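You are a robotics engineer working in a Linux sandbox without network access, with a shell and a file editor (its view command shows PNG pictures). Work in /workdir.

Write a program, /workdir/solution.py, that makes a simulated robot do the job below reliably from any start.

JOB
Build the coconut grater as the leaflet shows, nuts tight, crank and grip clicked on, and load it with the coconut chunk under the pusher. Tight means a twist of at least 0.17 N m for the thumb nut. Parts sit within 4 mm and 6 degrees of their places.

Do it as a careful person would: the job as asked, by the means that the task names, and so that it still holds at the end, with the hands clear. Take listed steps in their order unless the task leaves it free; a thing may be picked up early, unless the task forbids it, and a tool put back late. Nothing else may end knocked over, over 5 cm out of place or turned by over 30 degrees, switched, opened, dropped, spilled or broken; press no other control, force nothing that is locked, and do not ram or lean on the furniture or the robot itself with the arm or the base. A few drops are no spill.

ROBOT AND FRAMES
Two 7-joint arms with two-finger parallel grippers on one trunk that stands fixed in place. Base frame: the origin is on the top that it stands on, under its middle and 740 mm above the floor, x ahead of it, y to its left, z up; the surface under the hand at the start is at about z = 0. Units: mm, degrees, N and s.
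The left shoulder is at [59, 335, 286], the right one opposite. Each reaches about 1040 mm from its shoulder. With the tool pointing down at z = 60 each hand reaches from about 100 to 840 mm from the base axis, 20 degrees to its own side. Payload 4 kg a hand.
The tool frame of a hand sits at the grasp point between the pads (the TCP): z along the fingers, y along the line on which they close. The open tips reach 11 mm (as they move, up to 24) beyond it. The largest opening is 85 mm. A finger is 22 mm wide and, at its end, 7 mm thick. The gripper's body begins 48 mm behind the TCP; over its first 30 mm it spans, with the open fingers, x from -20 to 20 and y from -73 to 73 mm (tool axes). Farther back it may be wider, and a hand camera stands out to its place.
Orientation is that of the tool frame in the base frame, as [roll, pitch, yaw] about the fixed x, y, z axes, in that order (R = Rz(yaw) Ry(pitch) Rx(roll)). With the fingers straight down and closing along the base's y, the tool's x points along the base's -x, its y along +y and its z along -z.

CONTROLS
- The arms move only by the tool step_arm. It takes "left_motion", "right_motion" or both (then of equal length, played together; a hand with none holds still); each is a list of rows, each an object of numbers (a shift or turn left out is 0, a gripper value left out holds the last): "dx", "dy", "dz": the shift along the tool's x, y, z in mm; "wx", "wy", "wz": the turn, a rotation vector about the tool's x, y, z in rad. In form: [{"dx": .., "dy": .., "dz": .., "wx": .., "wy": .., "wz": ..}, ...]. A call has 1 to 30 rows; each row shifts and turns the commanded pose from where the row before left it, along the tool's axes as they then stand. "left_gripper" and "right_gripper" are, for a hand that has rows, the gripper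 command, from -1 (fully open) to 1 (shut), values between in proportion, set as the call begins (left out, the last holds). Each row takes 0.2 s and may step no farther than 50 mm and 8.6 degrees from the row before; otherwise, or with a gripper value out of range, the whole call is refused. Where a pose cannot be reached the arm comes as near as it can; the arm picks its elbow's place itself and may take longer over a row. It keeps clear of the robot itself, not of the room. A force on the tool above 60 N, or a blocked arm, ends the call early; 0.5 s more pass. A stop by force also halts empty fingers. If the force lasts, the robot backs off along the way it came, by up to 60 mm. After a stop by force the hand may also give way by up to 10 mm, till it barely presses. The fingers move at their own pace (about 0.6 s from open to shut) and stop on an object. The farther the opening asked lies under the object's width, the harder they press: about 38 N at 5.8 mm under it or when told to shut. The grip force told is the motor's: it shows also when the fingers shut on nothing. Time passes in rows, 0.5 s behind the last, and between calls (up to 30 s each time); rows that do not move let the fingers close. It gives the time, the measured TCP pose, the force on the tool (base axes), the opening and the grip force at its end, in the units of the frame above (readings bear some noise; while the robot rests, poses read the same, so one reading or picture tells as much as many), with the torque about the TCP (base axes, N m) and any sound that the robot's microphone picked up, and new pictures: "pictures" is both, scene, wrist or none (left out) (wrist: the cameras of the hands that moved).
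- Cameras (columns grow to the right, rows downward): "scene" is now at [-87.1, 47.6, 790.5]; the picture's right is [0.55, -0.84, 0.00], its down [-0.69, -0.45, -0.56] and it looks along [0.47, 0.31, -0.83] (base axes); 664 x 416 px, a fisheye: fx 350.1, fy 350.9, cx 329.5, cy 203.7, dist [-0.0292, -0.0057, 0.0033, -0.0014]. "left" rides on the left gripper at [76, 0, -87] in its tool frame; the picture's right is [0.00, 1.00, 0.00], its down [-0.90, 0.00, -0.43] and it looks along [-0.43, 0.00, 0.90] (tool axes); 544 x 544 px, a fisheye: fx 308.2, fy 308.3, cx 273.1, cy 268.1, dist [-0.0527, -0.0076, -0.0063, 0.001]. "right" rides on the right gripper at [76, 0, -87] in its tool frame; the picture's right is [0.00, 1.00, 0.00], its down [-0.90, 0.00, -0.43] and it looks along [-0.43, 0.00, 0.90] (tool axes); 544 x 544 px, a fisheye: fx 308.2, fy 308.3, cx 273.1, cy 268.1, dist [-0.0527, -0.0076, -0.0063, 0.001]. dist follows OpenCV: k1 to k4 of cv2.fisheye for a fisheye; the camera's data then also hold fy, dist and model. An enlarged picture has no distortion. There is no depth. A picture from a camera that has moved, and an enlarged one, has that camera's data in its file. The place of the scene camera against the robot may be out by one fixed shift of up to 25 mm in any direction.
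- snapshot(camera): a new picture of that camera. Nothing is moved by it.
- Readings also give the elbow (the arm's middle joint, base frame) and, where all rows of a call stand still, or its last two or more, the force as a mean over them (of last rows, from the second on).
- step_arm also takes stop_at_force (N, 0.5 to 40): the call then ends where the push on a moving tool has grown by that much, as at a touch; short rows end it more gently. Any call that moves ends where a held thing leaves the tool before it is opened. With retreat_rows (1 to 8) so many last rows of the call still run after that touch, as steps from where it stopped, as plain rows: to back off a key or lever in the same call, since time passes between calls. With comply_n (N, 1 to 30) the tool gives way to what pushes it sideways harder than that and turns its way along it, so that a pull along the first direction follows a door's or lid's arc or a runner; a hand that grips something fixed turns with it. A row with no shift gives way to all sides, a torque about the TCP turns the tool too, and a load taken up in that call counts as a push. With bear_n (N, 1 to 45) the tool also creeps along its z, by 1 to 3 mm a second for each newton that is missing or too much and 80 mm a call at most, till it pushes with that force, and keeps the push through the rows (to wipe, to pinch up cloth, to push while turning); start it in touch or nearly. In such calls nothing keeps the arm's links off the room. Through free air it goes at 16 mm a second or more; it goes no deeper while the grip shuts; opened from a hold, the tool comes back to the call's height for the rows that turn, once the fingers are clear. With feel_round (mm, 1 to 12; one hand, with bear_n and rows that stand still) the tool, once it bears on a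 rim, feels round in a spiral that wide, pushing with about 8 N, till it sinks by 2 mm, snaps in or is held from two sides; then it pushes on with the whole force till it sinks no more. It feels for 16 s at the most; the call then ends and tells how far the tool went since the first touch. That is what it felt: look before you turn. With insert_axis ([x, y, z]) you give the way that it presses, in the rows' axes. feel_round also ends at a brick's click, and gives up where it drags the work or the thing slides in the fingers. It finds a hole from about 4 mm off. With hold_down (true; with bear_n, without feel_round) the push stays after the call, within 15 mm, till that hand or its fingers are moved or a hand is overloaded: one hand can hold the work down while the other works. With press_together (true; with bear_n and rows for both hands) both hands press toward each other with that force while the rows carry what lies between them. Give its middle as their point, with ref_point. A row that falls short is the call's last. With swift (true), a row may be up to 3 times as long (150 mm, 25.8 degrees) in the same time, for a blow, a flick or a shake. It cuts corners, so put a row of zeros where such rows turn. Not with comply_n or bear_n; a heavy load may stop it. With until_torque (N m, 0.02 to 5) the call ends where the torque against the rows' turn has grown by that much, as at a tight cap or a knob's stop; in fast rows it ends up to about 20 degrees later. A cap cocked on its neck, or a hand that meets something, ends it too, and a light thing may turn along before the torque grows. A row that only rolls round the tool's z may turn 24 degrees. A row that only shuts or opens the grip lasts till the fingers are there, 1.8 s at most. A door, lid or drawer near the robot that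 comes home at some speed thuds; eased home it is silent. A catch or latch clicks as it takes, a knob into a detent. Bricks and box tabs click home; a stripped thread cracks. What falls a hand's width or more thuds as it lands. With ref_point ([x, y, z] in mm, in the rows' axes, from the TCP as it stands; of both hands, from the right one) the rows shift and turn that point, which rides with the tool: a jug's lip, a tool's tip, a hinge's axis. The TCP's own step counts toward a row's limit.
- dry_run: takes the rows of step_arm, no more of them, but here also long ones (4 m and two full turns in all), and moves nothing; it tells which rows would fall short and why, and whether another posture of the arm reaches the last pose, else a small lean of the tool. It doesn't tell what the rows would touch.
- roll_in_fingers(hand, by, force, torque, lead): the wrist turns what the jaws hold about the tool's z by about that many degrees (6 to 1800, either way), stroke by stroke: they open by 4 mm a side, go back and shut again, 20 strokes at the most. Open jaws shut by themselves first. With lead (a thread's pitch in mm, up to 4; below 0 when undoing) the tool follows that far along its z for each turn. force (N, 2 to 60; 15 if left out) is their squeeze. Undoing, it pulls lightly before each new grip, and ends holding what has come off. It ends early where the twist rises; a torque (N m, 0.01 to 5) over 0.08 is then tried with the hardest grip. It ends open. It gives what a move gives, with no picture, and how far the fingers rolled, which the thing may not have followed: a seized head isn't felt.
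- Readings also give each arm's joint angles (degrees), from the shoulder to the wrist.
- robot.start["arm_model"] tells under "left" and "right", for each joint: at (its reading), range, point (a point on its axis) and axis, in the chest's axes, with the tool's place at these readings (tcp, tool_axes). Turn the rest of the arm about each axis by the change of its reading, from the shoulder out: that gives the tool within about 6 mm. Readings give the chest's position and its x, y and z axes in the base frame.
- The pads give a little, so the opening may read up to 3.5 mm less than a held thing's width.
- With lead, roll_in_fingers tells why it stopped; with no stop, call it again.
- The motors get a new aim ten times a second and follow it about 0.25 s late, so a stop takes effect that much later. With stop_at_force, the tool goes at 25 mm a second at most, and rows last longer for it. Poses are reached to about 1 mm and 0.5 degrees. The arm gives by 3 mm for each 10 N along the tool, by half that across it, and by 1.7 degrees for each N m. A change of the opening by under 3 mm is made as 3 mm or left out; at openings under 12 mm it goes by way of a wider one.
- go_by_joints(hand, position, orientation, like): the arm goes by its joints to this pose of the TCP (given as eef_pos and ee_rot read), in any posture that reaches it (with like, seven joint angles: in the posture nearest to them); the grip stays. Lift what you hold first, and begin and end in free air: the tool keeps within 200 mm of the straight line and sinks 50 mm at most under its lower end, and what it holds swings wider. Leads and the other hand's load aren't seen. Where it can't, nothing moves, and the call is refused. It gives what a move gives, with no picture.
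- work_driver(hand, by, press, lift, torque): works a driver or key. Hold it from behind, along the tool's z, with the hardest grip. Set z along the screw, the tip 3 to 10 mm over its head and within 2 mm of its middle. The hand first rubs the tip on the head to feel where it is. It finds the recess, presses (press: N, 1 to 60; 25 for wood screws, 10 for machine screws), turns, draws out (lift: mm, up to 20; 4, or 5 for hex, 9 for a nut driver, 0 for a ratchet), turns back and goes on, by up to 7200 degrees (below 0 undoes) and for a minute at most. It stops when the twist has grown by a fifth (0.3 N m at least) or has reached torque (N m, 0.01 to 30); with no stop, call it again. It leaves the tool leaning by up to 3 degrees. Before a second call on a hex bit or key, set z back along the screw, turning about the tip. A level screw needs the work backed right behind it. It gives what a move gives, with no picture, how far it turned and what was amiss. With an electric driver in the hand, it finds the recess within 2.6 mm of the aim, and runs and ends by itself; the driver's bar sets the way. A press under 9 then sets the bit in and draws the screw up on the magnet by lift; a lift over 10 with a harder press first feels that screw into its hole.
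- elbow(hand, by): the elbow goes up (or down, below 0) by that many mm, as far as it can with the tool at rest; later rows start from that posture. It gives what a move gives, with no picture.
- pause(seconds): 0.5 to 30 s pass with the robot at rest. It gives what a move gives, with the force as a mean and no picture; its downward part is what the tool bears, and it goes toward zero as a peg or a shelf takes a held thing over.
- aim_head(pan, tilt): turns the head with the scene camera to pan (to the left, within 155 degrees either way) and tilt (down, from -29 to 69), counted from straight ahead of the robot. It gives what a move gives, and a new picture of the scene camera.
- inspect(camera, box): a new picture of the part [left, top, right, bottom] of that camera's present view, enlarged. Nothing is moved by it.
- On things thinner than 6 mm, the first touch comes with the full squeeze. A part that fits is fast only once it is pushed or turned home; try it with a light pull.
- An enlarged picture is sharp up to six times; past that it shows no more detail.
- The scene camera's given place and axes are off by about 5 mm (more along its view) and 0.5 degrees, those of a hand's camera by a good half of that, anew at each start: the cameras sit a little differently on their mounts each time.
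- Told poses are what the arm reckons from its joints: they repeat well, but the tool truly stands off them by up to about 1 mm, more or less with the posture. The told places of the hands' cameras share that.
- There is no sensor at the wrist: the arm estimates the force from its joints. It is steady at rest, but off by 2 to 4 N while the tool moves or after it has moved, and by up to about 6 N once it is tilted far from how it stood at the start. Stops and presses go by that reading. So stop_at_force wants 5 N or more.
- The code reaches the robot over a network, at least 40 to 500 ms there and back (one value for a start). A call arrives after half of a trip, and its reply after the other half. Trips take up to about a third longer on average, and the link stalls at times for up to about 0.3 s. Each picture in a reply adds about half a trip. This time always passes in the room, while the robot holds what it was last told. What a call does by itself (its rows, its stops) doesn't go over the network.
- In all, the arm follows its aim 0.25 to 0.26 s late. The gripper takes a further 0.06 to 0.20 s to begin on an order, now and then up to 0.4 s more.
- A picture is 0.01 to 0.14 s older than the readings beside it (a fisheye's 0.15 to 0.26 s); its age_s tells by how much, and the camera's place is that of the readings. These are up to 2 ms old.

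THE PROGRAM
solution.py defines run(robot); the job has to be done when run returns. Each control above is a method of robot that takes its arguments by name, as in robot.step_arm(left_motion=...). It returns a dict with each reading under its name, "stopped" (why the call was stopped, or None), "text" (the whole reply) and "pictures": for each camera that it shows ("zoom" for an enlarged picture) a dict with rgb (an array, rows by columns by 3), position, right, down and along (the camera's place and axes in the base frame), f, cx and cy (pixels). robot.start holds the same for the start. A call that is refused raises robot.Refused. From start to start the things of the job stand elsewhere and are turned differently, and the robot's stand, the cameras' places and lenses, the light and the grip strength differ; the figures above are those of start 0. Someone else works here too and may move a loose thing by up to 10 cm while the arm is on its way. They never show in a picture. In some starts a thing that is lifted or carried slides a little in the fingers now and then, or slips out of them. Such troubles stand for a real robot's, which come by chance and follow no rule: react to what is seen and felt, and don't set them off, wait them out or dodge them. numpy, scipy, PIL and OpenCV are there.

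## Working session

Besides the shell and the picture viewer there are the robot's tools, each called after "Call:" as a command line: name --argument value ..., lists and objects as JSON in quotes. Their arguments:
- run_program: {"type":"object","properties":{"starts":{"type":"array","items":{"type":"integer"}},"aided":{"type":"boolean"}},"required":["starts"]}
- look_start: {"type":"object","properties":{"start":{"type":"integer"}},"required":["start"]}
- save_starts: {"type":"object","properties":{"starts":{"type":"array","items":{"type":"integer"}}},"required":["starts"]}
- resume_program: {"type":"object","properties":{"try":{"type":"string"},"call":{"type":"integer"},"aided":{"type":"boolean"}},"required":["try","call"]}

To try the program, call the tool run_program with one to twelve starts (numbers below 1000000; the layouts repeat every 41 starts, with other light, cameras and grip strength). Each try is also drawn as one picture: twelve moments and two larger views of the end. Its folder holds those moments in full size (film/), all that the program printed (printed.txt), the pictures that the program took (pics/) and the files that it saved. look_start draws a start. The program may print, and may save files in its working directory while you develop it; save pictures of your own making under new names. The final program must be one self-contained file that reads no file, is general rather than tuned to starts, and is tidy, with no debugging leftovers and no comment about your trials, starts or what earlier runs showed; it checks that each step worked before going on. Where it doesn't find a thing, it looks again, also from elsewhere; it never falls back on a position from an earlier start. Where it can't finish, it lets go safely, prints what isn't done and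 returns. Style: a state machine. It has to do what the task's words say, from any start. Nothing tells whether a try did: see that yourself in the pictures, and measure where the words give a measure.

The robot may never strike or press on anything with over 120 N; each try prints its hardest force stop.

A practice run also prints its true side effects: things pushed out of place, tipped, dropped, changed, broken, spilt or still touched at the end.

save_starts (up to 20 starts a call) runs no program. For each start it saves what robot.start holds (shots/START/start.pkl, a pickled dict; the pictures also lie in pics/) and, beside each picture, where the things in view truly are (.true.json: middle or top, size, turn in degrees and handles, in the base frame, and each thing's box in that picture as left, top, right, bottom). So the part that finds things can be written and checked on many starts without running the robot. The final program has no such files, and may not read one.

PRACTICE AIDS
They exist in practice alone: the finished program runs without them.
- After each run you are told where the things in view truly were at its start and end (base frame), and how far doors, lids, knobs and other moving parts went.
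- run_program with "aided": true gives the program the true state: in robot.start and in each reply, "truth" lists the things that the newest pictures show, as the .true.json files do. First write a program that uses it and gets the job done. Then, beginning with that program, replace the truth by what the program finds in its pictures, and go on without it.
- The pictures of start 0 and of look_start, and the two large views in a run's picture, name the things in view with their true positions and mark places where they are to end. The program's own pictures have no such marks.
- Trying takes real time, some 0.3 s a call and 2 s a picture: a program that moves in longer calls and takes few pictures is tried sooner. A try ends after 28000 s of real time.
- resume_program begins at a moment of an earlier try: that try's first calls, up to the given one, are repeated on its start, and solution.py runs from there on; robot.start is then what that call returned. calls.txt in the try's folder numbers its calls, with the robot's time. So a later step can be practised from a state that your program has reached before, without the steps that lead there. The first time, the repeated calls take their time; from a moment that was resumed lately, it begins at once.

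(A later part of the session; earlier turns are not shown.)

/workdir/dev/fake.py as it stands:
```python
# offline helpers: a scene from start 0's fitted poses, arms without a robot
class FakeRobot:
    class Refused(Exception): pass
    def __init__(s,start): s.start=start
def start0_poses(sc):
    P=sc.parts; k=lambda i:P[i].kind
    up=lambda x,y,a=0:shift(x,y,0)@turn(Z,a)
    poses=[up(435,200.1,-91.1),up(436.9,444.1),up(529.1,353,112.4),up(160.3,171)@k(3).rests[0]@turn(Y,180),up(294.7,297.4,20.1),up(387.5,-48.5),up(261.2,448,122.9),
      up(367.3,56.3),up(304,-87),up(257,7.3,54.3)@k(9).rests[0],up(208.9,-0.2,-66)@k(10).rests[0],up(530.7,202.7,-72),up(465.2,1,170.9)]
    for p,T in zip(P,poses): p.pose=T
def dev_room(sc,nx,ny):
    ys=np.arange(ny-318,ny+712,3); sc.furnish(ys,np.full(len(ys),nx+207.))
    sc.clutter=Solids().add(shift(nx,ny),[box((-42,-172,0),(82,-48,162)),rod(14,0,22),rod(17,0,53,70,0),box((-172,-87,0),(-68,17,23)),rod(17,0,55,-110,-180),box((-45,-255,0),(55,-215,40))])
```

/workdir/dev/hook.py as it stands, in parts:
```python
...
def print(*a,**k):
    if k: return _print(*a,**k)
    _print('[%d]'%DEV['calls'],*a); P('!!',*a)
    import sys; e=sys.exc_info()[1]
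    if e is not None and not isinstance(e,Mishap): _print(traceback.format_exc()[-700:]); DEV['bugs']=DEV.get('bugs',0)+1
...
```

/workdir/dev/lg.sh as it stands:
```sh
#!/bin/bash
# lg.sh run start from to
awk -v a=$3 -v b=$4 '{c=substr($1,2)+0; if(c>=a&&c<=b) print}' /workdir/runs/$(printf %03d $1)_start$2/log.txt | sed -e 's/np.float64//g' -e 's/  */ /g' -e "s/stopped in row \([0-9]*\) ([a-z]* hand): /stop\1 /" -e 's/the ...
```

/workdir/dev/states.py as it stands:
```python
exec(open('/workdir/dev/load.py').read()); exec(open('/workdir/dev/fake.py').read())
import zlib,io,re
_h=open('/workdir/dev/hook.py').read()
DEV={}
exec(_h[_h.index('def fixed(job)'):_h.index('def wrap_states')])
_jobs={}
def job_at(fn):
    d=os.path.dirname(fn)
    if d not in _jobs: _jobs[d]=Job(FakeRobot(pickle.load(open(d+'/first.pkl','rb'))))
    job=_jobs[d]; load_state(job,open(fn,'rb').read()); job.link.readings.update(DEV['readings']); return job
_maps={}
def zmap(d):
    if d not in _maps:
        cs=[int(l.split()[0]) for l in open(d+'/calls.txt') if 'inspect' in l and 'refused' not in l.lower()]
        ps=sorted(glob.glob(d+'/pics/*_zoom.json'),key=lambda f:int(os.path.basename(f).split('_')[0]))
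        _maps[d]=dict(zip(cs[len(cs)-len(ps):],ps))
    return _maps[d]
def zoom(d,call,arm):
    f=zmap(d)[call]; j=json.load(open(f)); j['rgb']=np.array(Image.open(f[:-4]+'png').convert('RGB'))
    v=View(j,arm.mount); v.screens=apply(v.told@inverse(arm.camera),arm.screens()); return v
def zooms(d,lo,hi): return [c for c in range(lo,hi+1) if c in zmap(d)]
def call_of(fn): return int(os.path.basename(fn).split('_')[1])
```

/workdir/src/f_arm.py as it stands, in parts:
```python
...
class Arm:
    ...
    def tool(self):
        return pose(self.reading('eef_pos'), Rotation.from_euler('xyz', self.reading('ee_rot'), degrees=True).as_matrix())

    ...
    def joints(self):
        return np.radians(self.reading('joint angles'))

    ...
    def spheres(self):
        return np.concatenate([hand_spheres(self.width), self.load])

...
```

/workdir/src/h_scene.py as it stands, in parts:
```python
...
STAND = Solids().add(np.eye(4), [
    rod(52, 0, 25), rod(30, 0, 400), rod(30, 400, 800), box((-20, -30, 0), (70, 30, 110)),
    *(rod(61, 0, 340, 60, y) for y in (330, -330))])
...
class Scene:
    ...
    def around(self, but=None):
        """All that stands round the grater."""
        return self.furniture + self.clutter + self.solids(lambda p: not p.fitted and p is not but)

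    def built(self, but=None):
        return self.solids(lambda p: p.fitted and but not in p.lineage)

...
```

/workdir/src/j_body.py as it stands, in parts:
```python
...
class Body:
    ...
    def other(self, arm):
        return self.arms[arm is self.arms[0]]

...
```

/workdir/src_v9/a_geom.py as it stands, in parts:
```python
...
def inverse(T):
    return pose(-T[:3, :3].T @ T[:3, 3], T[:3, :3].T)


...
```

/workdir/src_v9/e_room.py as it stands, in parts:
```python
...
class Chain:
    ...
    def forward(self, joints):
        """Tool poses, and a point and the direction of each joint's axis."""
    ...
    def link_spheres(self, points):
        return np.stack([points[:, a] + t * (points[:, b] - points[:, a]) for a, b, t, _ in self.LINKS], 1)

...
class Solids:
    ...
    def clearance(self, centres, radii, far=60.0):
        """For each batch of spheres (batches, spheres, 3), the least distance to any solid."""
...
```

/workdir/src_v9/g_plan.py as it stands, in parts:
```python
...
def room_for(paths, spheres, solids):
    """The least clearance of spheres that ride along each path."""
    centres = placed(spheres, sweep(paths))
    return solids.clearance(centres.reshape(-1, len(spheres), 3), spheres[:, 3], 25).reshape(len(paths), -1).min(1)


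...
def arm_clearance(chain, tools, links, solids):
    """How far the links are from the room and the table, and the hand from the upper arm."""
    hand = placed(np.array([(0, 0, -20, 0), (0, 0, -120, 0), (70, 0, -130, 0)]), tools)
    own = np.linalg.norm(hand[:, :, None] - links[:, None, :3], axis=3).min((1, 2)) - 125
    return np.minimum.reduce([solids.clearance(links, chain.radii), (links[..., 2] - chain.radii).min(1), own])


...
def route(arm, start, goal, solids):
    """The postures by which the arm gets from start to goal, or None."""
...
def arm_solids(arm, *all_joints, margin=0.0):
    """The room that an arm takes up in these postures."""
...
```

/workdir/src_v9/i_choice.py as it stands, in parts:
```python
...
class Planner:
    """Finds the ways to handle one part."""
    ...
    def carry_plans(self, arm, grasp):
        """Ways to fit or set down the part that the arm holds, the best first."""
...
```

```bash
cd /workdir; grep -h -i "refus" runs/04[4-8]_start*/log.txt | cut -c1-220 | head -80
```

```text
[531 1251s] REFUSED go_by_joints it found no way there; nothing moved
[531 1251s] REFUSED go_by_joints it found no way there; nothing moved
[531 1251s] REFUSED go_by_joints it found no way there; nothing moved
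[536 1265s] REFUSED go_by_joints it found no way there; nothing moved
[536 1265s] REFUSED go_by_joints it found no way there; nothing moved
[536 1265s] REFUSED go_by_joints it found no way there; nothing moved
[536 1265s] REFUSED go_by_joints it found no way there; nothing moved
[536 1265s] REFUSED go_by_joints it found no way there; nothing moved
[536 1265s] REFUSED go_by_joints it found no way there; nothing moved
[540 1278s] REFUSED go_by_joints it found no way there; nothing moved
[540 1278s] REFUSED go_by_joints it found no way there; nothing moved
[540 1278s] REFUSED go_by_joints it found no way there; nothing moved
[87 297s] REFUSED go_by_joints it found no way there; nothing moved
[508 1244s] REFUSED go_by_joints it found no way there; nothing moved right [73.4 26.2 35.3 84.5 -0.9 69.7  0.9] [112.  48.  57.  93.  -4.  59.   4.] [306.  80. 172.]
[511 1249s] REFUSED go_by_joints it found no way there; nothing moved right [91.7 29.1 42.7 86.2  3.7 72.4  0.6] [112.  47.  56.  93.  -3.  59.   3.] [305.  79. 169.]
[520 1263s] REFUSED go_by_joints it found no way there; nothing moved right [122.8  35.7  63.   79.2   8.7  81.6   7.1] [132.  47.  67.  86.   4.  70.   6.] [222. 115. 277.]
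[526 1280s] REFUSED go_by_joints it found no way there; nothing moved right [73.9 26.2 35.9 84.8 -0.9 69.4  1. ] [112.  48.  57.  93.  -4.  59.   4.] [306.  80. 172.]
[529 1285s] REFUSED go_by_joints it found no way there; nothing moved right [91.9 28.8 42.8 86.5  3.7 72.2  0.6] [112.  47.  56.  93.  -3.  58.   3.] [306.  79. 170.]
[538 1299s] REFUSED go_by_joints it found no way there; nothing moved right [122.8  35.4  62.9  79.4   8.9  81.6   6.9] [132.  46.  67.  87.   4.  70.   6.] [222. 114. 277.]
[539 1299s] REFUSED go_by_joints it found no way there; nothing moved right [122.8  35.4  62.9  79.4   8.9  81.6   6.9] [137.  52.  46.  99.  32.  55. -29.] [168. 144. 187.]
[539 1299s] REFUSED go_by_joints it found no way there; nothing moved right [122.8  35.4  62.9  79.4   8.9  81.6   6.9] [132.  57.  54.  86.  24.  74. -21.] [207. 121. 253.]
[539 1299s] REFUSED go_by_joints it found no way there; nothing moved right [122.8  35.4  62.9  79.4   8.9  81.6   6.9] [129.  50.  57.  84.  19.  77. -12.] [225. 109. 285.]
[539 1299s] REFUSED go_by_joints it found no way there; nothing moved right [122.8  35.4  62.9  79.4   8.9  81.6   6.9] [129.  41.  61.  84.  19.  79.  -3.] [247.  83. 342.]
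[552 1331s] REFUSED go_by_joints it found no way there; nothing moved right [106.1  36.3  12.9  82.3  41.8 107.9 -42.6] [127.  73.  20.  89.  58.  86. -62.] [159. 143. 144.]
[553 1335s] REFUSED go_by_joints it found no way there; nothing moved right [111.1  31.6   9.4  90.4  37.6 110.5 -51.1] [117.  43.  35.  91.  14. 104. -23.] [144. -63. 268.]
[553 1335s] REFUSED go_by_joints it found no way there; nothing moved right [111.1  31.6   9.4  90.4  37.6 110.5 -51.1] [114.  37.  22.  91.  26. 107. -37.] [156. -48. 309.]
[553 1335s] REFUSED go_by_joints it found no way there; nothing moved right [111.1  31.6   9.4  90.4  37.6 110.5 -51.1] [113.  35.  18.  91.  30. 108. -42.] [159. -41. 324.]
[553 1335s] REFUSED go_by_joints it found no way there; nothing moved right [111.1  31.6   9.4  90.4  37.6 110.5 -51.1] [114.  37.  22.  91.  48.  86. -60.] [245.  88. 317.]
[553 1335s] REFUSED go_by_joints it found no way there; nothing moved right [111.1  31.6   9.4  90.4  37.6 110.5 -51.1] [113.  35.  18.  91.  45.  94. -57.] [219.  50. 325.]
[553 1335s] REFUSED go_by_joints it found no way there; nothing moved right [111.1  31.6   9.4  90.4  37.6 110.5 -51.1] [113.  34.  16.  91.  43.  98. -55.] [205.  31. 330.]
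[570 1205s] REFUSED go_by_joints it found no way there; nothing moved left [98.8 65.4 54.3 81.4 -6.1 78.1 -6.3] [118.  66.  77.  93.   1.  70.   5.] [350.  18. 242.]
[570 1205s] REFUSED go_by_joints it found no way there; nothing moved left [98.8 65.4 54.3 81.4 -6.1 78.1 -6.3] [116.  69.  73.  83.  -0.  79.   2.] [325. -26. 217.]
[570 1205s] REFUSED go_by_joints it found no way there; nothing moved left [98.8 65.4 54.3 81.4 -6.1 78.1 -6.3] [109.  66.  66.  87.  -2.  74.  -0.] [351.  11. 168.]
[571 1205s] REFUSED go_by_joints it found no way there; nothing moved left [98.8 65.4 54.3 81.4 -6.1 78.1 -6.3] [118.  67.  77.  92.   2.  71.   5.] [350.  18. 242.]
[571 1205s] REFUSED go_by_joints it found no way there; nothing moved left [98.8 65.4 54.3 81.4 -6.1 78.1 -6.3] [111.  66.  69.  89.  -1.  74.   1.] [353.  14. 192.]
[571 1205s] REFUSED go_by_joints it found no way there; nothing moved left [98.8 65.4 54.3 81.4 -6.1 78.1 -6.3] [108.  66.  66.  87.  -2.  75.  -1.] [352.  12. 168.]
[577 1221s] REFUSED go_by_joints it found no way there; nothing moved left [ 97.4  73.5  53.6  74.4  -3.5  85.  -15.7] [116.  73.  80.  99.   9.  62.  -6.] [399.  62. 272.]
[577 1221s] REFUSED go_by_joints it found no way there; nothing moved left [ 97.4  73.5  53.6  74.4  -3.5  85.  -15.7] [107.  70.  66.  74.   4.  90.  -7.] [338. -18. 219.]
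[577 1221s] REFUSED go_by_joints it found no way there; nothing moved left [ 97.4  73.5  53.6  74.4  -3.5  85.  -15.7] [106.  71.  66.  84.   3.  78. -10.] [375.  26. 181.]
[583 1235s] REFUSED go_by_joints it found no way there; nothing moved left [ 97.1  73.6  53.2  74.1  -3.2  85.3 -16.3] [116.  73.  80.  99.   9.  62.  -6.] [400.  62. 271.]
[583 1235s] REFUSED go_by_joints it found no way there; nothing moved left [ 97.1  73.6  53.2  74.1  -3.2  85.3 -16.3] [108.  70.  69.  87.   5.  76.  -9.] [381.  34. 213.]
[583 1235s] REFUSED go_by_joints it found no way there; nothing moved left [ 97.1  73.6  53.2  74.1  -3.2  85.3 -16.3] [106.  71.  65.  84.   3.  78. -11.] [376.  26. 180.]
[584 1235s] REFUSED go_by_joints it found no way there; nothing moved left [ 97.1  73.6  53.2  74.1  -3.2  85.3 -16.3] [129.  61.  93.  95.  12.  75.  14.] [320.  56. 390.]
[584 1235s] REFUSED go_by_joints it found no way there; nothing moved left [ 97.1  73.6  53.2  74.1  -3.2  85.3 -16.3] [113.  68.  73.  85.   4.  80.  -1.] [349.  10. 247.]
[584 1235s] REFUSED go_by_joints it found no way there; nothing moved left [ 97.1  73.6  53.2  74.1  -3.2  85.3 -16.3] [108.  70.  67.  81.   2.  82.  -6.] [353.   6. 194.]
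[590 1252s] REFUSED go_by_joints it found no way there; nothing moved left [ 97.3  73.7  53.7  74.1  -3.4  85.3 -15.8] [116.  73.  80.  99.   9.  63.  -6.] [399.  62. 272.]
[590 1252s] REFUSED go_by_joints it found no way there; nothing moved left [ 97.3  73.7  53.7  74.1  -3.4  85.3 -15.8] [108.  70.  70.  87.   5.  76.  -8.] [381.  34. 214.]
[590 1252s] REFUSED go_by_joints it found no way there; nothing moved left [ 97.3  73.7  53.7  74.1  -3.4  85.3 -15.8] [106.  71.  66.  84.   3.  78. -10.] [376.  26. 182.]
[596 1266s] REFUSED go_by_joints it found no way there; nothing moved left [ 97.4  73.8  54.1  74.1  -3.8  85.3 -15.5] [116.  73.  81.  99.   9.  63.  -6.] [399.  62. 272.]
[596 1266s] REFUSED go_by_joints it found no way there; nothing moved left [ 97.4  73.8  54.1  74.1  -3.8  85.3 -15.5] [107.  70.  66.  74.   4.  90.  -7.] [338. -18. 219.]
[596 1266s] REFUSED go_by_joints it found no way there; nothing moved left [ 97.4  73.8  54.1  74.1  -3.8  85.3 -15.5] [106.  71.  66.  84.   3.  78. -10.] [376.  26. 182.]
[597 1266s] REFUSED go_by_joints it found no way there; nothing moved left [ 97.4  73.8  54.1  74.1  -3.8  85.3 -15.5] [114.  68.  78.  93.   9.  71.  -4.] [385.  53. 279.]
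[597 1266s] REFUSED go_by_joints it found no way there; nothing moved left [ 97.4  73.8  54.1  74.1  -3.8  85.3 -15.5] [107.  70.  66.  74.   4.  90.  -7.] [338. -18. 219.]
[597 1266s] REFUSED go_by_joints it found no way there; nothing moved left [ 97.4  73.8  54.1  74.1  -3.8  85.3 -15.5] [106.  71.  66.  84.   3.  78. -10.] [376.  26. 182.]
[603 1282s] REFUSED go_by_joints it found no way there; nothing moved left [ 97.3  73.7  53.8  74.   -3.7  85.4 -15.9] [116.  73.  80.  98.   9.  63.  -6.] [399.  62. 272.]
[603 1282s] REFUSED go_by_joints it found no way there; nothing moved left [ 97.3  73.7  53.8  74.   -3.7  85.4 -15.9] [107.  70.  66.  74.   4.  91.  -7.] [338. -19. 219.]
[603 1282s] REFUSED go_by_joints it found no way there; nothing moved left [ 97.3  73.7  53.8  74.   -3.7  85.4 -15.9] [106.  71.  66.  84.   3.  78. -10.] [375.  26. 181.]
[604 1282s] REFUSED go_by_joints it found no way there; nothing moved left [ 97.3  73.7  53.8  74.   -3.7  85.4 -15.9] [129.  62.  93.  96.  12.  75.  14.] [320.  56. 390.]
[604 1282s] REFUSED go_by_joints it found no way there; nothing moved left [ 97.3  73.7  53.8  74.   -3.7  85.4 -15.9] [113.  68.  74.  85.   4.  80.  -1.] [349.  10. 248.]
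[604 1282s] REFUSED go_by_joints it found no way there; nothing moved left [ 97.3  73.7  53.8  74.   -3.7  85.4 -15.9] [108.  70.  67.  81.   1.  82.  -6.] [353.   5. 194.]
[610 1299s] REFUSED go_by_joints it found no way there; nothing moved left [ 97.5  73.9  53.8  74.2  -3.4  85.3 -16. ] [116.  73.  80.  99.   9.  62.  -6.] [399.  62. 272.]
[610 1299s] REFUSED go_by_joints it found no way there; nothing moved left [ 97.5  73.9  53.8  74.2  -3.4  85.3 -16. ] [107.  70.  66.  74.   4.  90.  -7.] [338. -18. 219.]
[610 1299s] REFUSED go_by_joints it found no way there; nothing moved left [ 97.5  73.9  53.8  74.2  -3.4  85.3 -16. ] [106.  71.  66.  84.   3.  78. -10.] [375.  26. 181.]
[616 1313s] REFUSED go_by_joints it found no way there; nothing moved left [ 97.3  74.   53.9  73.6  -3.6  85.8 -16. ] [116.  73.  81.  98.   9.  63.  -6.] [399.  61. 272.]
[616 1313s] REFUSED go_by_joints it found no way there; nothing moved left [ 97.3  74.   53.9  73.6  -3.6  85.8 -16. ] [108.  70.  70.  87.   5.  76.  -9.] [381.  33. 214.]
[616 1313s] REFUSED go_by_joints it found no way there; nothing moved left [ 97.3  74.   53.9  73.6  -3.6  85.8 -16. ] [106.  71.  66.  83.   3.  78. -10.] [375.  25. 182.]
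[617 1313s] REFUSED go_by_joints it found no way there; nothing moved left [ 97.3  74.   53.9  73.6  -3.6  85.8 -16. ] [129.  62.  93.  96.  12.  75.  14.] [319.  56. 390.]
[617 1313s] REFUSED go_by_joints it found no way there; nothing moved left [ 97.3  74.   53.9  73.6  -3.6  85.8 -16. ] [113.  68.  74.  85.   4.  80.  -1.] [349.   9. 248.]
[617 1313s] REFUSED go_by_joints it found no way there; nothing moved left [ 97.3  74.   53.9  73.6  -3.6  85.8 -16. ] [108.  70.  67.  81.   2.  82.  -6.] [353.   4. 195.]
[624 1330s] REFUSED go_by_joints it found no way there; nothing moved left [98.1 65.9 54.  80.8 -6.2 78.7 -6.5] [118.  67.  77.  93.   1.  71.   5.] [351.  19. 240.]
[624 1330s] REFUSED go_by_joints it found no way there; nothing moved left [98.1 65.9 54.  80.8 -6.2 78.7 -6.5] [111.  76.  62.  83.  -8.  77.  -6.] [312.  -9.  88.]
[624 1330s] REFUSED go_by_joints it found no way there; nothing moved left [98.1 65.9 54.  80.8 -6.2 78.7 -6.5] [107.  73.  59.  82.  -7.  78.  -6.] [321.  -4.  90.]
[630 1344s] REFUSED go_by_joints it found no way there; nothing moved left [98.4 65.5 53.8 81.2 -5.9 78.1 -6.7] [118.  67.  77.  93.   2.  70.   5.] [351.  18. 241.]
[630 1344s] REFUSED go_by_joints it found no way there; nothing moved left [98.4 65.5 53.8 81.2 -5.9 78.1 -6.7] [116.  69.  72.  83.  -0.  79.   2.] [325. -26. 215.]
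[630 1344s] REFUSED go_by_joints it found no way there; nothing moved left [98.4 65.5 53.8 81.2 -5.9 78.1 -6.7] [108.  66.  65.  87.  -2.  74.  -1.] [352.  12. 166.]
[630 1344s] REFUSED go_by_joints it found no way there; nothing moved left [98.4 65.5 53.8 81.2 -5.9 78.1 -6.7] [129.  83.  76.  89. -14.  71.   7.] [264. -49. 121.]
[631 1344s] REFUSED go_by_joints it found no way there; nothing moved left [98.4 65.5 53.8 81.2 -5.9 78.1 -6.7] [118.  67.  77.  93.   2.  71.   5.] [351.  18. 240.]
[631 1344s] REFUSED go_by_joints it found no way there; nothing moved left [98.4 65.5 53.8 81.2 -5.9 78.1 -6.7] [111.  66.  69.  89.  -1.  73.   1.] [354.  14. 190.]
[631 1344s] REFUSED go_by_joints it found no way there; nothing moved left [98.4 65.5 53.8 81.2 -5.9 78.1 -6.7] [108.  66.  65.  87.  -2.  74.  -1.] [353.  12. 166.]
[637 1361s] REFUSED go_by_joints it found no way there; nothing moved left [97.7 65.9 53.7 80.  -5.7 79.5 -6.7] [117.  67.  77.  92.   2.  72.   5.] [351.  18. 241.]
```

```bash
cd /workdir; cat > dev/t50.py <<'EOF'
exec(open('/workdir/dev/states.py').read())
np.set_printoptions(precision=0,suppress=True,linewidth=200)
job=job_at(sorted(glob.glob('runs/048_start2/state_*CARRY*'))[-1])
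for arm in job.arms:
    print(arm.side,'signs',arm.chain.signs,'limits',np.degrees(arm.chain.limits).tolist(),arm.chain.points)
def show(side,q,tag):
    arm=job.arms[side=='right']; T,p,_=arm.chain.forward(np.radians([q]))
    print(tag,side,np.array(q),'elbow',p[0,3],'wrist',p[0,5],'tool',T[0,:3,3], 'cl %.0f'%STAND.clearance(arm.chain.link_spheres(p),arm.chain.radii,200)[0])
for q in ([98.8,65.4,54.3,81.4,-6.1,78.1,-6.3],[97.4,73.5,53.6,74.4,-3.5,85,-15.7]): show('left',q,'ok ')
for q in ([118,66,77,93,1,70,5],[108,66,66,87,-2,75,-1],[106,71,66,84,3,78,-10],[107,73,59,82,-7,78,-6],[129,61,93,95,12,75,14]): show('left',q,'BAD')
for q in ([122.8,35.7,63,79.2,8.7,81.6,7.1],[106.1,36.3,12.9,82.3,41.8,107.9,-42.6],[111.1,31.6,9.4,90.4,37.6,110.5,-51.1]): show('right',q,'ok ')
for q in ([112,48,57,93,-4,59,4],[132,47,67,86,4,70,6],[129,41,61,84,19,79,-3],[114,37,22,91,26,107,-37],[113,34,16,91,43,98,-55]): show('right',q,'BAD')
EOF
OMP_NUM_THREADS=1 python3 dev/t50.py; ls runs/048_start19/pics | head; ls runs/048_start19/film
```

```text
left signs [-1.  1.  1.  1.  1.  1.  1.] limits [[-175.0, 175.0], [-126.0, 126.0], [-175.0, 175.0], [2.0, 145.0], [-175.0, 175.0], [-117.0, 117.0], [-175.0, 175.0]] [[  60.  330.  157.]
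 [  60.  335.  286.]
 [  60.  342.  496.]
 [  60.  335.  707.]
 [  60.  329.  915.]
 [  60.  329. 1021.]
 [  60.  329. 1188.]]
right signs [ 1.  1. -1.  1. -1.  1. -1.] limits [[-175.0, 175.0], [-126.0, 126.0], [-175.0, 175.0], [2.0, 145.0], [-175.0, 175.0], [-117.0, 117.0], [-175.0, 175.0]] [[  60. -330.  157.]
 [  60. -335.  286.]
 [  60. -342.  496.]
 [  60. -335.  706.]
 [  60. -329.  915.]
 [  60. -329. 1021.]
 [  60. -329. 1188.]]
ok  left [99. 65. 54. 81. -6. 78. -6.] elbow [  9. -52. 456.] wrist [ 236. -209.  306.] tool [339.   3. 105.] cl -44
ok  left [ 97.  74.  54.  74.  -4.  85. -16.] elbow [ 16. -73. 400.] wrist [ 236. -236.  247.] tool [345.   7.  88.] cl -31
BAD left [118  66  77  93   1  70   5] elbow [-113.  -17.  451.] wrist [ 149. -174.  374.] tool [351.  17. 240.] cl -14
BAD left [108  66  66  87  -2  75  -1] elbow [-51. -41. 452.] wrist [ 198. -195.  336.] tool [354.  16. 172.] cl -31
BAD left [106  71  66  84   3  78 -10] elbow [-41. -57. 417.] wrist [ 210. -206.  302.] tool [375.  27. 183.] cl -29
BAD left [107  73  59  82  -7  78  -6] elbow [-50. -59. 403.] wrist [ 176. -222.  258.] tool [317.  -3.  91.] cl -29
BAD left [129  61  93  95  12  75  14] elbow [-164.   34.  484.] wrist [  97. -141.  480.] tool [321.  54. 392.] cl -24
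ok  right [123.  36.  63.  79.   9.  82.   7.] elbow [ -68. -115.  624.] wrist [ 78. 161. 587.] tool [260.  83. 349.] cl -63
ok  right [106.  36.  13.  82.  42. 108. -43.] elbow [ -4. -88. 624.] wrist [-18. 190. 477.] tool [213.  25. 355.] cl -67
ok  right [111.  32.   9.  90.  38. 110. -51.] elbow [ -15. -122.  644.] wrist [-68. 141. 479.] tool [164. -24. 355.] cl -45
BAD right [112  48  57  93  -4  59   4] elbow [-51. -34. 563.] wrist [150. 162. 421.] tool [306.  75. 168.] cl -72
BAD right [132  47  67  86   4  70   6] elbow [-142.  -92.  568.] wrist [  2. 176. 489.] tool [217. 121. 275.] cl -5
BAD right [129  41  61  84  19  79  -3] elbow [-110. -107.  600.] wrist [ 12. 172. 521.] tool [246.  83. 339.] cl -28
BAD right [114  37  22  91  26 107 -37] elbow [-38. -95. 620.] wrist [-30. 162. 439.] tool [156. -49. 310.] cl -40
BAD right [113  34  16  91  43  98 -55] elbow [ -27. -110.  634.] wrist [-51. 151. 459.] tool [204.  30. 331.] cl -43
000_left.json
000_left.png
000_right.json
000_right.png
000_scene.json
000_scene.png
011_zoom.json
011_zoom.png
012_zoom.json
012_zoom.png
00_0s.png
01_56s.png
02_117s.png
03_150s.png
04_225s.png
05_334s.png
06_468s.png
07_649s.png
08_890s.png
09_1042s.png
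10_1218s.png
11_1340s.png
```

```bash
cd /workdir; cat >> dev/t50.py <<'EOF'
print([(T[:3,3],h,r) for T,h,r in job.scene.furniture.entries])
print([(T[:3,3],h,r) for T,h,r in STAND.entries])
EOF
OMP_NUM_THREADS=1 python3 dev/t50.py | tail -2; grep -n "^def rod" -A6 src/*.py; grep -n "STAND = " -A3 src_v*/h_scene.py | cut -c1-200; grep -n "STAND = " -A3 solution.py
```

```text
[(array([100., 552., 750.]), array([1000.,  100.,  850.]), 0.0), (array([ 100., -680.,  750.]), array([1000.,  100.,  850.]), 0.0), (array([978.,   0., 750.]), array([222., 900., 850.]), 0.0), (array([ 0.,  0., 12.]), array([52., 52., 12.]), 52), (array([  0.,   0., 200.]), array([ 30.,  30., 200.]), 30), (array([  0.,   0., 600.]), array([ 30.,  30., 200.]), 30), (array([25.,  0., 55.]), array([45., 30., 55.]), 0.0), (array([ 60., 330., 170.]), array([ 61.,  61., 170.]), 61), (array([  60., -330.,  170.]), array([ 61.,  61., 170.]), 61), (array([ 656., -500.,   98.]), array([ 60., 100., 160.]), 0.0), (array([ 656., -326.,   98.]), array([ 60., 100., 160.]), 0.0), (array([ 656., -153.,   98.]), array([ 60.,  99., 160.]), 0.0), (array([656.,  18.,  98.]), array([ 60.,  99., 160.]), 0.0), (array([656., 189.,  98.]), array([ 60.,  99., 160.]), 0.0), (array([656., 360.,  98.]), array([ 60.,  99., 160.]), 0.0)]
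[(array([ 0.,  0., 12.]), array([52., 52., 12.]), 52), (array([  0.,   0., 200.]), array([ 30.,  30., 200.]), 30), (array([  0.,   0., 600.]), array([ 30.,  30., 200.]), 30), (array([25.,  0., 55.]), array([45., 30., 55.]), 0.0), (array([ 60., 330., 170.]), array([ 61.,  61., 170.]), 61), (array([  60., -330.,  170.]), array([ 61.,  61., 170.]), 61)]
src/c_parts.py:123:def rod(radius, bottom, top, x=0.0, y=0.0):
src/c_parts.py-124-    return np.array([x, y, (bottom + top) / 2]), np.array([radius, radius, (top - bottom) / 2]), radius
src/c_parts.py-125-
src/c_parts.py-126-
src/c_parts.py-127-def resting(shape, down):
src/c_parts.py-128-    """The pose, centred on the origin, in which a shape lies on the table with about that side down."""
src/c_parts.py-129-    planes = ConvexHull(shape.corners).equations
src_v4/h_scene.py:5:STAND = Solids().add(np.eye(4), [
src_v4/h_scene.py-6-    rod(52, 0, 25), rod(30, 0, 400), rod(30, 400, 800), box((-20, -30, 0), (70, 30, 110)),
src_v4/h_scene.py-7-    *(rod(r, bottom, top, 60, y) for y in (330, -330) for r, bottom, top in ((48, 0, 230), (56, 230, 340)))])
src_v4/h_scene.py-8-
--
src_v5/h_scene.py:5:STAND = Solids().add(np.eye(4), [
src_v5/h_scene.py-6-    rod(52, 0, 25), rod(30, 0, 400), rod(30, 400, 800), box((-20, -30, 0), (70, 30, 110)),
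src_v5/h_scene.py-7-    *(rod(r, bottom, top, 60, y) for y in (330, -330) for r, bottom, top in ((48, 0, 230), (56, 230, 340)))])
src_v5/h_scene.py-8-
--
src_v6/h_scene.py:5:STAND = Solids().add(np.eye(4), [
src_v6/h_scene.py-6-    rod(52, 0, 25), rod(30, 0, 400), rod(30, 400, 800), box((-20, -30, 0), (70, 30, 110)),
src_v6/h_scene.py-7-    *(rod(61, 0, 340, 60, y) for y in (330, -330))])
src_v6/h_scene.py-8-
--
src_v7/h_scene.py:5:STAND = Solids().add(np.eye(4), [
src_v7/h_scene.py-6-    rod(52, 0, 25), rod(30, 0, 400), rod(30, 400, 800), box((-20, -30, 0), (70, 30, 110)),
src_v7/h_scene.py-7-    *(rod(61, 0, 340, 60, y) for y in (330, -330))])
src_v7/h_scene.py-8-
--
src_v8/h_scene.py:5:STAND = Solids().add(np.eye(4), [
src_v8/h_scene.py-6-    rod(52, 0, 25), rod(30, 0, 400), rod(30, 400, 800), box((-20, -30, 0), (70, 30, 110)),
src_v8/h_scene.py-7-    *(rod(61, 0, 340, 60, y) for y in (330, -330))])
src_v8/h_scene.py-8-
--
src_v9/h_scene.py:5:STAND = Solids().add(np.eye(4), [
src_v9/h_scene.py-6-    rod(52, 0, 25), rod(30, 0, 400), rod(30, 400, 800), box((-20, -30, 0), (70, 30, 110)),
src_v9/h_scene.py-7-    *(rod(61, 0, 340, 60, y) for y in (330, -330))])
src_v9/h_scene.py-8-
1466:STAND = Solids().add(np.eye(4), [
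1467-    rod(52, 0, 25), rod(30, 0, 400), rod(30, 400, 800), box((-20, -30, 0), (70, 30, 110)),
1468-    *(rod(61, 0, 340, 60, y) for y in (330, -330))])
1469-
```

View /workdir/runs/048_start19/film/11_1340s.png

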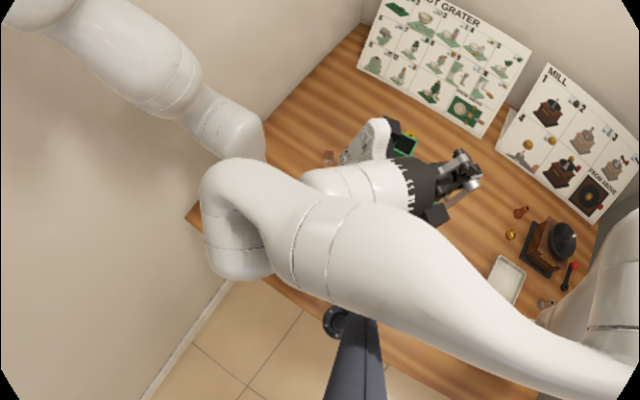

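```bash
cd /workdir; cat > dev/t50.py <<'EOF'
exec(open('/workdir/dev/states.py').read())
np.set_printoptions(precision=0,suppress=True,linewidth=200)
fn=sorted(glob.glob('runs/048_start2/state_*CARRY*'))[-1]; print(fn)
job=job_at(fn)
arm=job.arms[0]
q=np.radians([[98.8,65.4,54.3,81.4,-6.1,78.1,-6.3]])
T,p,_=arm.chain.forward(q); links=arm.chain.link_spheres(p)
print(links)
print(arm_clearance(arm.chain,T,links,job.scene.around()), STAND.clearance(links,arm.chain.radii))
print(np.degrees(arm.joints), job.link.readings['left_elbow'], arm.tool[:3,3])
print(np.degrees(job.plan.first), job.plan.price)
for pl in job.plans: print(pl.arm.side,np.degrees(pl.first),pl.price)
EOF
OMP_NUM_THREADS=1 python3 dev/t50.py; dev/lg.sh 48 2 540 571 200 | grep -v REFUSED | head -60
```

```text
runs/048_start2/state_0637_CARRY.pkl
[[[  40.  158.  362.]
  [  26.   63.  405.]
  [   9.  -52.  456.]
  [  66.  -91.  419.]
  [ 123. -130.  381.]
  [ 180. -169.  344.]
  [ 236. -209.  306.]
  [ 256. -169.  268.]
  [ 275. -128.  230.]]]
[-44.] [-44.]
[98. 66. 54. 80. -6. 80. -7.] [16.0, -54.1, 453.0] [342.   4. 105.]
[  1.  43.   0.  86. -22.  71. -38.] 12.671231962621446
left [  1.  43.   0.  86. -22.  71. -38.] 12.671231962621446
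left [ 13.  44.  20.  86. -34.  76. -28.] 12.838000903427938
left [ 11.  33.   0.  97. -13.  57. -51.] 13.34232220267732
left [ -2.  35. -20.  97.   0.  55. -63.] 13.570989081360697
left [ 24.  28.   0. 106.   3.  46. -74.] 13.918827926252083
left [ 24.  28.   0. 106.   3.  46. -74.] 13.918827926252083
left [ 10.  29. -20. 105.  16.  48. -86.] 13.987183366741858
left [ 10.  29. -20. 105.  16.  48. -86.] 13.987183366741858
left [ 28.  40.   0.  84.   6.  70. -79.] 14.052990946457951
left [ 28.  40.   0.  84.   6.  70. -79.] 14.052990946457951
right [ 33.  54. -20.  59.   1.  67.   3.] 14.511893962293744
right [ 33.  54. -20.  59.   1.  67.   3.] 14.511893962293744
right [ 41.  52.  -0.  59. -16.  69.  13.] 14.595390182624431
right [ 41.  52.  -0.  59. -16.  69.  13.] 14.595390182624431
right [ 43.  53. -20.  59.  17.  69. -13.] 14.652446583159804
right [ 43.  53. -20.  59.  17.  69. -13.] 14.652446583159804
right [51. 51. -0. 59.  0. 67. -4.] 14.689820128113587
right [51. 51. -0. 59.  0. 67. -4.] 14.68982012811359
[540 1139s] step right 6 {} [399.2, -27.4, 154.6] F [-2.0, -1.0, 2.5] w 27.6 0.2 
[541 1142s] step right 9 {'t_force': 10} [390.1, -6.6, 121.4] F [-1.4, -2.3, 1.5] w 27.6 0.0 
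[542 1144s] step right 3 {'gripper': 0.92} [390.2, -6.5, 121.7] F [-4.0, -2.3, 1.3] w 8.1 30.2 
[543 1148s] step right 19 {'t_force': 35} [339.8, -5.7, 98.4] F [1.2, -1.1, 0.3] w 8.1 30.0 
[544 1149s] step right 2 {} [339.6, -5.8, 98.4] F [1.1, -1.1, 0.4] w 8.1 29.7 
[545 1150s] step right 2 {} [339.6, -5.7, 98.3] F [-0.1, -1.3, 0.3] w 8.1 29.6 
[546 1152s] step right 3 {'gripper': 0.35} [339.5, -5.6, 99.2] F [-1.0, -2.1, 0.2] w 27.6 0.1 
[547 1153s] step right 6 {} [345.3, -20.6, 124.2] F [-3.2, -0.8, 0.7] w 27.6 0.1 
[548 1155s] step right 6 {} [362.0, -59.0, 186.3] F [-2.1, 0.0, -0.5] w 27.6 0.1 
[549 1155s] locate group 0.48 d[ 0.2 0. -0. ] r[-0. 0.1 0.2] #149
[549 1155s] locate group 0.62 d[1.1 0.5 0.3] r[-1.1 0.5 1.6] #150
[549 1155s] locate group 0.75 d[-0. 0.3 0.1] r[0.3 0. 0.1] #151
[549 1155s] swing True 1.3 19:37 12:35 1:78 -15:28 -28:27 err[1.4 0.8 0.4] y10.0 t90 #152
[549 1155s] locate crank 0.83 d[-0.4 -0.6 0.3] r[ 0.5 -0.3 0.1] err[1.5 0.5 0.6] y10.0 t90 #153
[550 1158s] step left 3 {} [334.4, 79.4, 221.4] F [2.2, 0.9, -0.8] w 42.1 36.0 
[551 1159s] step left 3 {'gripper': -0.45} [334.2, 79.6, 222.3] F [0.4, 1.2, -0.5] w 61.1 0.0 
[552 1164s] step left 22 {'t_force': 25} [335.7, 134.3, 312.2] F [-1.5, 1.8, -3.9] w 61.1 0.1 
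[552 1164s] CHOOSE 
[552 1164s] APPROACH crank grip 
[556 1181s] GRASP crank grip left 12.7 [-0.31, -0.35, -0.88]
[558 1182s] locate grip 0.90 d[0.1 0.1 0. ] r[-0. 0. -0.2] err[ 0.2 -0.5 0.3] y-132.0 t88 #154
[560 1184s] locate grip 0.89 d[0.1 0.1 0.1] r[-0. -0. 0.1] err[ 0.3 -0.4 0.4] y-132.0 t88 #155
[561 1187s] step left 9 {'t_force': 10} [462.9, 174.7, 27.8] F [-0.2, 2.2, 1.2] w 35.1 0.0 
[562 1189s] step left 3 {'gripper': 1.0} [463.3, 175.6, 28.0] F [0.7, 2.1, 1.4] w 21.3 35.3 
[562 1189s] LIFT crank grip 
[564 1193s] CARRY crank grip 
[565 1193s] locate grip 0.87 d[-1.1 0.3 0.2] r[-0.2 0.1 -0.1] err[-0.4 -0.1 0.1] y-129.0 t88 #156
[570 1205s] !! carry: there is no way to carry the crank grip
[570 1205s] RECOVER crank grip 
[570 1205s] CARRY crank grip 
[571 1205s] locate grip 0.86 d[ 0.2 0.2 -0.7] r[-0.8 -0.4 -0.9] err[ 0.3 0.4 -0.7] y-156.0 t84 #157
```

```bash
cd /workdir; sed -n '/^\[565 /,/^\[571 /p' runs/048_start2/log.txt | cut -c1-200 | head -30; echo; sed -n '/^\[50[3-8] /p' runs/048_start19/log.txt | cut -c1-200 | head -30; echo; grep -c " go " runs/048_start*/log.txt;  grep " go " runs/048_start*/log.txt | awk '{print $1,$2,$4,$6,$8}' | awk '$5>8' | head -50
```

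```text
[565 1193s]   locate grip 0.87 d[-1.1  0.3  0.2] r[-0.2  0.1 -0.1] err[-0.4 -0.1  0.1] y-129.0 t88 #156
[570 1205s] REFUSED go_by_joints it found no way there; nothing moved left [98.8 65.4 54.3 81.4 -6.1 78.1 -6.3] [118.  66.  77.  93.   1.  70.   5.] [350.  18. 242.]
[570 1205s] REFUSED go_by_joints it found no way there; nothing moved left [98.8 65.4 54.3 81.4 -6.1 78.1 -6.3] [116.  69.  73.  83.  -0.  79.   2.] [325. -26. 217.]
[570 1205s] REFUSED go_by_joints it found no way there; nothing moved left [98.8 65.4 54.3 81.4 -6.1 78.1 -6.3] [109.  66.  66.  87.  -2.  74.  -0.] [351.  11. 168.]
[570 1205s] !! carry: there is no way to carry the crank grip
[570 1205s] RECOVER crank grip 
[570 1205s] CARRY crank grip 
[571 1205s]   locate grip 0.86 d[ 0.2  0.2 -0.7] r[-0.8 -0.4 -0.9] err[ 0.3  0.4 -0.7] y-156.0 t84 #157

[503 1225s]   locate crank 0.71 d[ 0.1 -1.2  0. ] r[ 0.6 -0.9 -0.2] err[-0.4 -1.2 -0. ] y-38.0 t89 #142
[505 1236s] !! carry: there is no way to carry the crank
[505 1236s] RECOVER crank 
[505 1236s] CARRY crank 
[506 1236s]   locate crank 0.82 d[-0.4 -0.1 -0.7] r[ 0.3 -1.   0.2] err[-1.  -0.4 -0.3] y90.0 t54 #143
[508 1244s] REFUSED go_by_joints it found no way there; nothing moved right [73.4 26.2 35.3 84.5 -0.9 69.7  0.9] [112.  48.  57.  93.  -4.  59.   4.] [306.  80. 172.]

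runs/048_start1/log.txt:7
runs/048_start12/log.txt:4
runs/048_start16/log.txt:12
runs/048_start17/log.txt:5
runs/048_start18/log.txt:5
runs/048_start19/log.txt:12
runs/048_start2/log.txt:3
runs/048_start4/log.txt:6
runs/048_start6/log.txt:5
runs/048_start7/log.txt:3
runs/048_start8/log.txt:3
runs/048_start9/log.txt:14
runs/048_start16/log.txt:[202 478s] left 30 10.4
runs/048_start18/log.txt:[97 302s] left 73 8.4
runs/048_start19/log.txt:[223 591s] right 15 8.5
runs/048_start19/log.txt:[523 1271s] right 21 8.1
runs/048_start19/log.txt:[542 1310s] right 20 8.7
runs/048_start2/log.txt:[130 358s] left 69 8.1
runs/048_start7/log.txt:[30 98s] left 72 8.1
runs/048_start9/log.txt:[141 418s] right 69 8.2
runs/048_start9/log.txt:[163 450s] right 59 8.7
runs/048_start9/log.txt:[177 478s] right 62 10.8
runs/048_start9/log.txt:[178 482s] right 63 20.1
runs/048_start9/log.txt:[179 484s] right 0 10.1
runs/048_start9/log.txt:[180 485s] right 0 20.1
runs/048_start9/log.txt:[182 488s] right 0 13.4
```

```bash
cd /workdir; cat > dev/t50.py <<'EOF'
exec(open('/workdir/dev/states.py').read())
np.set_printoptions(precision=0,suppress=True,linewidth=200)
job=job_at('runs/048_start2/state_0564_CARRY.pkl')
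arm,part=job.arm,job.part; other=job.body.other(arm)
print(np.degrees(arm.joints), np.degrees(other.joints))
plans=Planner(job.scene,part,job.arms).carry_plans(arm, replace(job.plan.grasp, tool=inverse(part.held), fitting=True))
solids=job.scene.around()+job.scene.built()+arm_solids(other,other.joints)
for pl in plans:
    way=route(arm,arm.joints,pl.first,solids)
    print(np.degrees(pl.first),'%.1f'%pl.price,pl.spot is not None, None if way is None else [np.degrees(w).round().astype(int).tolist() for w in way])
    if way is not None:
        q0=arm.joints
        for w in way:
            qs=np.linspace(q0,w,12); T,p,_=arm.chain.forward(qs)
            print('   ',arm_clearance(arm.chain,T,arm.chain.link_spheres(p),solids)); q0=w
EOF
OMP_NUM_THREADS=1 python3 dev/t50.py
```

```text
[  6.  33.  -0.  86. -22.  79. -46.] [  0. -15.   0.  68.  -0.  92.   0.]
[132.  94.  75.  85. -11.  74.  -5.] 6.7 False None
[132. 105.  75.  78.  -8.  81. -18.] 8.3 False [[37, 51, 19, 84, -18, 80, -39], [135, 73, 108, 124, 21, 38, 5], [132, 105, 75, 78, -8, 81, -18]]
    [55. 54. 53. 52. 51. 51. 50. 50. 50. 50. 50. 50.]
    [ 50.  25.   4. -10. -10. -10. -17. -46. -40. -43. -69. -71.]
    [-71. -59. -44. -23.  -2.  16.  30.  34.  24.  19.  18.  13.]
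```

```bash
cd /workdir; dev/lg.sh 48 1 532 556 170 | head -70; ls runs/048_start1/state_05[45]*
```

```text
[534 1132s] GRASP crank grip left 4.2 [0.03, 0.22, -0.97]
[536 1133s] locate grip 0.92 d[-1. 0.7 -0.2] r[ 0. -0. -0.2] err[-0.4 0.5 0.1] y84.0 t88 #149
[538 1136s] locate grip 0.89 d[ 0.2 -0.2 0.1] r[-0. -0. -0.] err[-0.2 0.3 0.2] y84.0 t88 #150
[539 1138s] step left 9 {'t_force': 10} [455.6, 218.4, 27.8] F [-1.0, 0.9, -3.2] w 34.6 0.0 
[540 1140s] step left 3 {'gripper': 1.0} [455.6, 218.1, 27.9] F [-0.9, 0.8, -2.8] w 19.9 38.5 
[540 1140s] LIFT crank grip 
[542 1145s] CARRY crank grip 
[543 1145s] locate grip 0.80 d[-0.9 -0.2 0.3] r[ 0.3 0. -0.1] err[0.3 0.1 0. ] y73.0 t88 #151
[544 1150s] !! carry: there is no way to carry the crank grip
[544 1150s] RECOVER crank grip 
[544 1150s] CARRY crank grip 
[545 1150s] locate grip 0.87 d[0.7 0.7 0.1] r[ 0.3 -0. -0.1] err[ 0.2 -0.2 -0.5] y180.0 t41 #152
[545 1150s] !! carry: there is no way to carry the crank grip
[545 1150s] RECOVER crank grip 
[545 1150s] CARRY crank grip 
[546 1150s] locate grip 0.87 d[-0.1 0.1 0. ] r[ 0.1 0.2 -0. ] err[ 0.1 -0.2 -0.6] y180.0 t41 #153
[546 1150s] !! carry: there is no way to carry the crank grip
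[546 1150s] RECOVER crank grip 
[546 1150s] CARRY crank grip 
[547 1150s] locate grip 0.88 d[-0. 0.1 0. ] r[ 0.2 -0. -0.1] err[ 0.1 -0.1 -0.5] y180.0 t41 #154
[547 1150s] !! carry: there is no way to carry the crank grip
[547 1150s] RECOVER crank grip 
[547 1150s] CARRY crank grip 
[548 1150s] locate grip 0.87 d[ 0. 0.2 -0. ] r[ 0.2 0. -0.1] err[ 0.1 -0.1 -0.5] y180.0 t41 #155
[548 1150s] !! carry: there is no way to carry the crank grip
[548 1150s] RECOVER crank grip 
[548 1150s] CARRY crank grip 
[549 1150s] locate grip 0.87 d[ 0. 0.1 -0. ] r[ 0.1 -0. -0.1] err[ 0.1 -0. -0.5] y180.0 t41 #156
[549 1150s] !! carry: there is no way to carry the crank grip
[549 1150s] RECOVER crank grip 
[549 1150s] CARRY crank grip 
[550 1150s] locate grip 0.87 d[-0. 0. -0.] r[0.1 0.1 0. ] err[ 0.1 -0. -0.6] y180.0 t41 #157
[550 1150s] !! carry: there is no way to carry the crank grip
[550 1150s] RECOVER crank grip 
[550 1150s] CARRY crank grip 
[551 1150s] locate grip 0.87 d[-0. 0. -0.] r[0. 0. 0.] err[ 0.1 -0. -0.6] y180.0 t41 #158
[553 1164s] go left dq 29 off 4.1 [ 45. 5. -4. 112. 19. 49. 59.] [378.9, 79.1, 272.1] []
[555 1168s] STEADY crank grip 
runs/048_start1/state_0542_CARRY.pkl
runs/048_start1/state_0544_CARRY.pkl
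runs/048_start1/state_0544_RECOVER.pkl
runs/048_start1/state_0545_CARRY.pkl
runs/048_start1/state_0545_RECOVER.pkl
runs/048_start1/state_0546_CARRY.pkl
runs/048_start1/state_0546_RECOVER.pkl
runs/048_start1/state_0547_CARRY.pkl
runs/048_start1/state_0547_RECOVER.pkl
runs/048_start1/state_0548_CARRY.pkl
runs/048_start1/state_0548_RECOVER.pkl
runs/048_start1/state_0549_CARRY.pkl
runs/048_start1/state_0549_RECOVER.pkl
runs/048_start1/state_0550_CARRY.pkl
runs/048_start1/state_0550_RECOVER.pkl
runs/048_start1/state_0555_STEADY.pkl
```

```bash
cd /workdir; cat > dev/t50.py <<'EOF'
exec(open('/workdir/dev/states.py').read())
np.set_printoptions(precision=0,suppress=True,linewidth=200)
for c in (542,545):
  job=job_at('runs/048_start1/state_%04d_CARRY.pkl'%c)
  arm,part=job.arm,job.part; other=job.body.other(arm)
  print(np.degrees(arm.joints), np.degrees(other.joints), other.resting, arm.tool[:3,3])
  plans=Planner(job.scene,part,job.arms).carry_plans(arm, replace(job.plan.grasp, tool=inverse(part.held), fitting=True))
  solids=job.scene.around()+job.scene.built()+arm_solids(other,other.joints)
  for pl in plans:
    way=route(arm,arm.joints,pl.first,solids)
    print(np.degrees(pl.first),'%.1f'%pl.price,pl.spot is not None, None if way is None else [np.degrees(w).round().astype(int).tolist() for w in way])
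  qs=arm.joints[None]; T,p,_=arm.chain.forward(qs); print(arm_clearance(arm.chain,T,arm.chain.link_spheres(p),solids), room_for(np.stack([T,T],1),arm.spheres(),solids))
  print('park', route(arm,arm.joints,arm.rest,solids))
EOF
OMP_NUM_THREADS=1 python3 dev/t50.py; sed -n '543,545p' runs/048_start1/calls.txt
```

```text
[22. 22. -4. 99. 15. 64. 64.] [  0. -15.   0.  68.  -0.  92.   0.] True [456. 219. 211.]
[ 48.  13. -20. 127.  33.  35.  72.] 3.0 False None
[ 28.  16. -44. 127.  43.  40.  61.] 3.2 False None
[ 53.  24. -20. 110.  29.  57.  77.] 5.8 False None
[ 68.  22.   0. 111.  20.  54.  86.] 5.8 False None
[60.] [25.]
park [array([-0., -0.,  0.,  1.,  0.,  2.,  0.])]
[  1. -15.   1.  68.   0.  92.  -0.] [  0. -15.   0.  68.  -0.  92.   0.] True [380. 329. 628.]
[ 48.  13. -20. 127.  32.  35.  72.] 4.0 False None
[ 28.  17. -44. 126.  42.  40.  62.] 4.2 False None
[ 67.  22.   0. 111.  20.  54.  86.] 7.3 False None
[ 53.  24. -20. 110.  28.  57.  77.] 7.4 False None
[49.] [25.]
park [array([-0., -0.,  0.,  1.,  0.,  2.,  0.])]
543 1144.7 s inspect
544 1149.7 s go_by_joints
545 1150.6 s inspect
```

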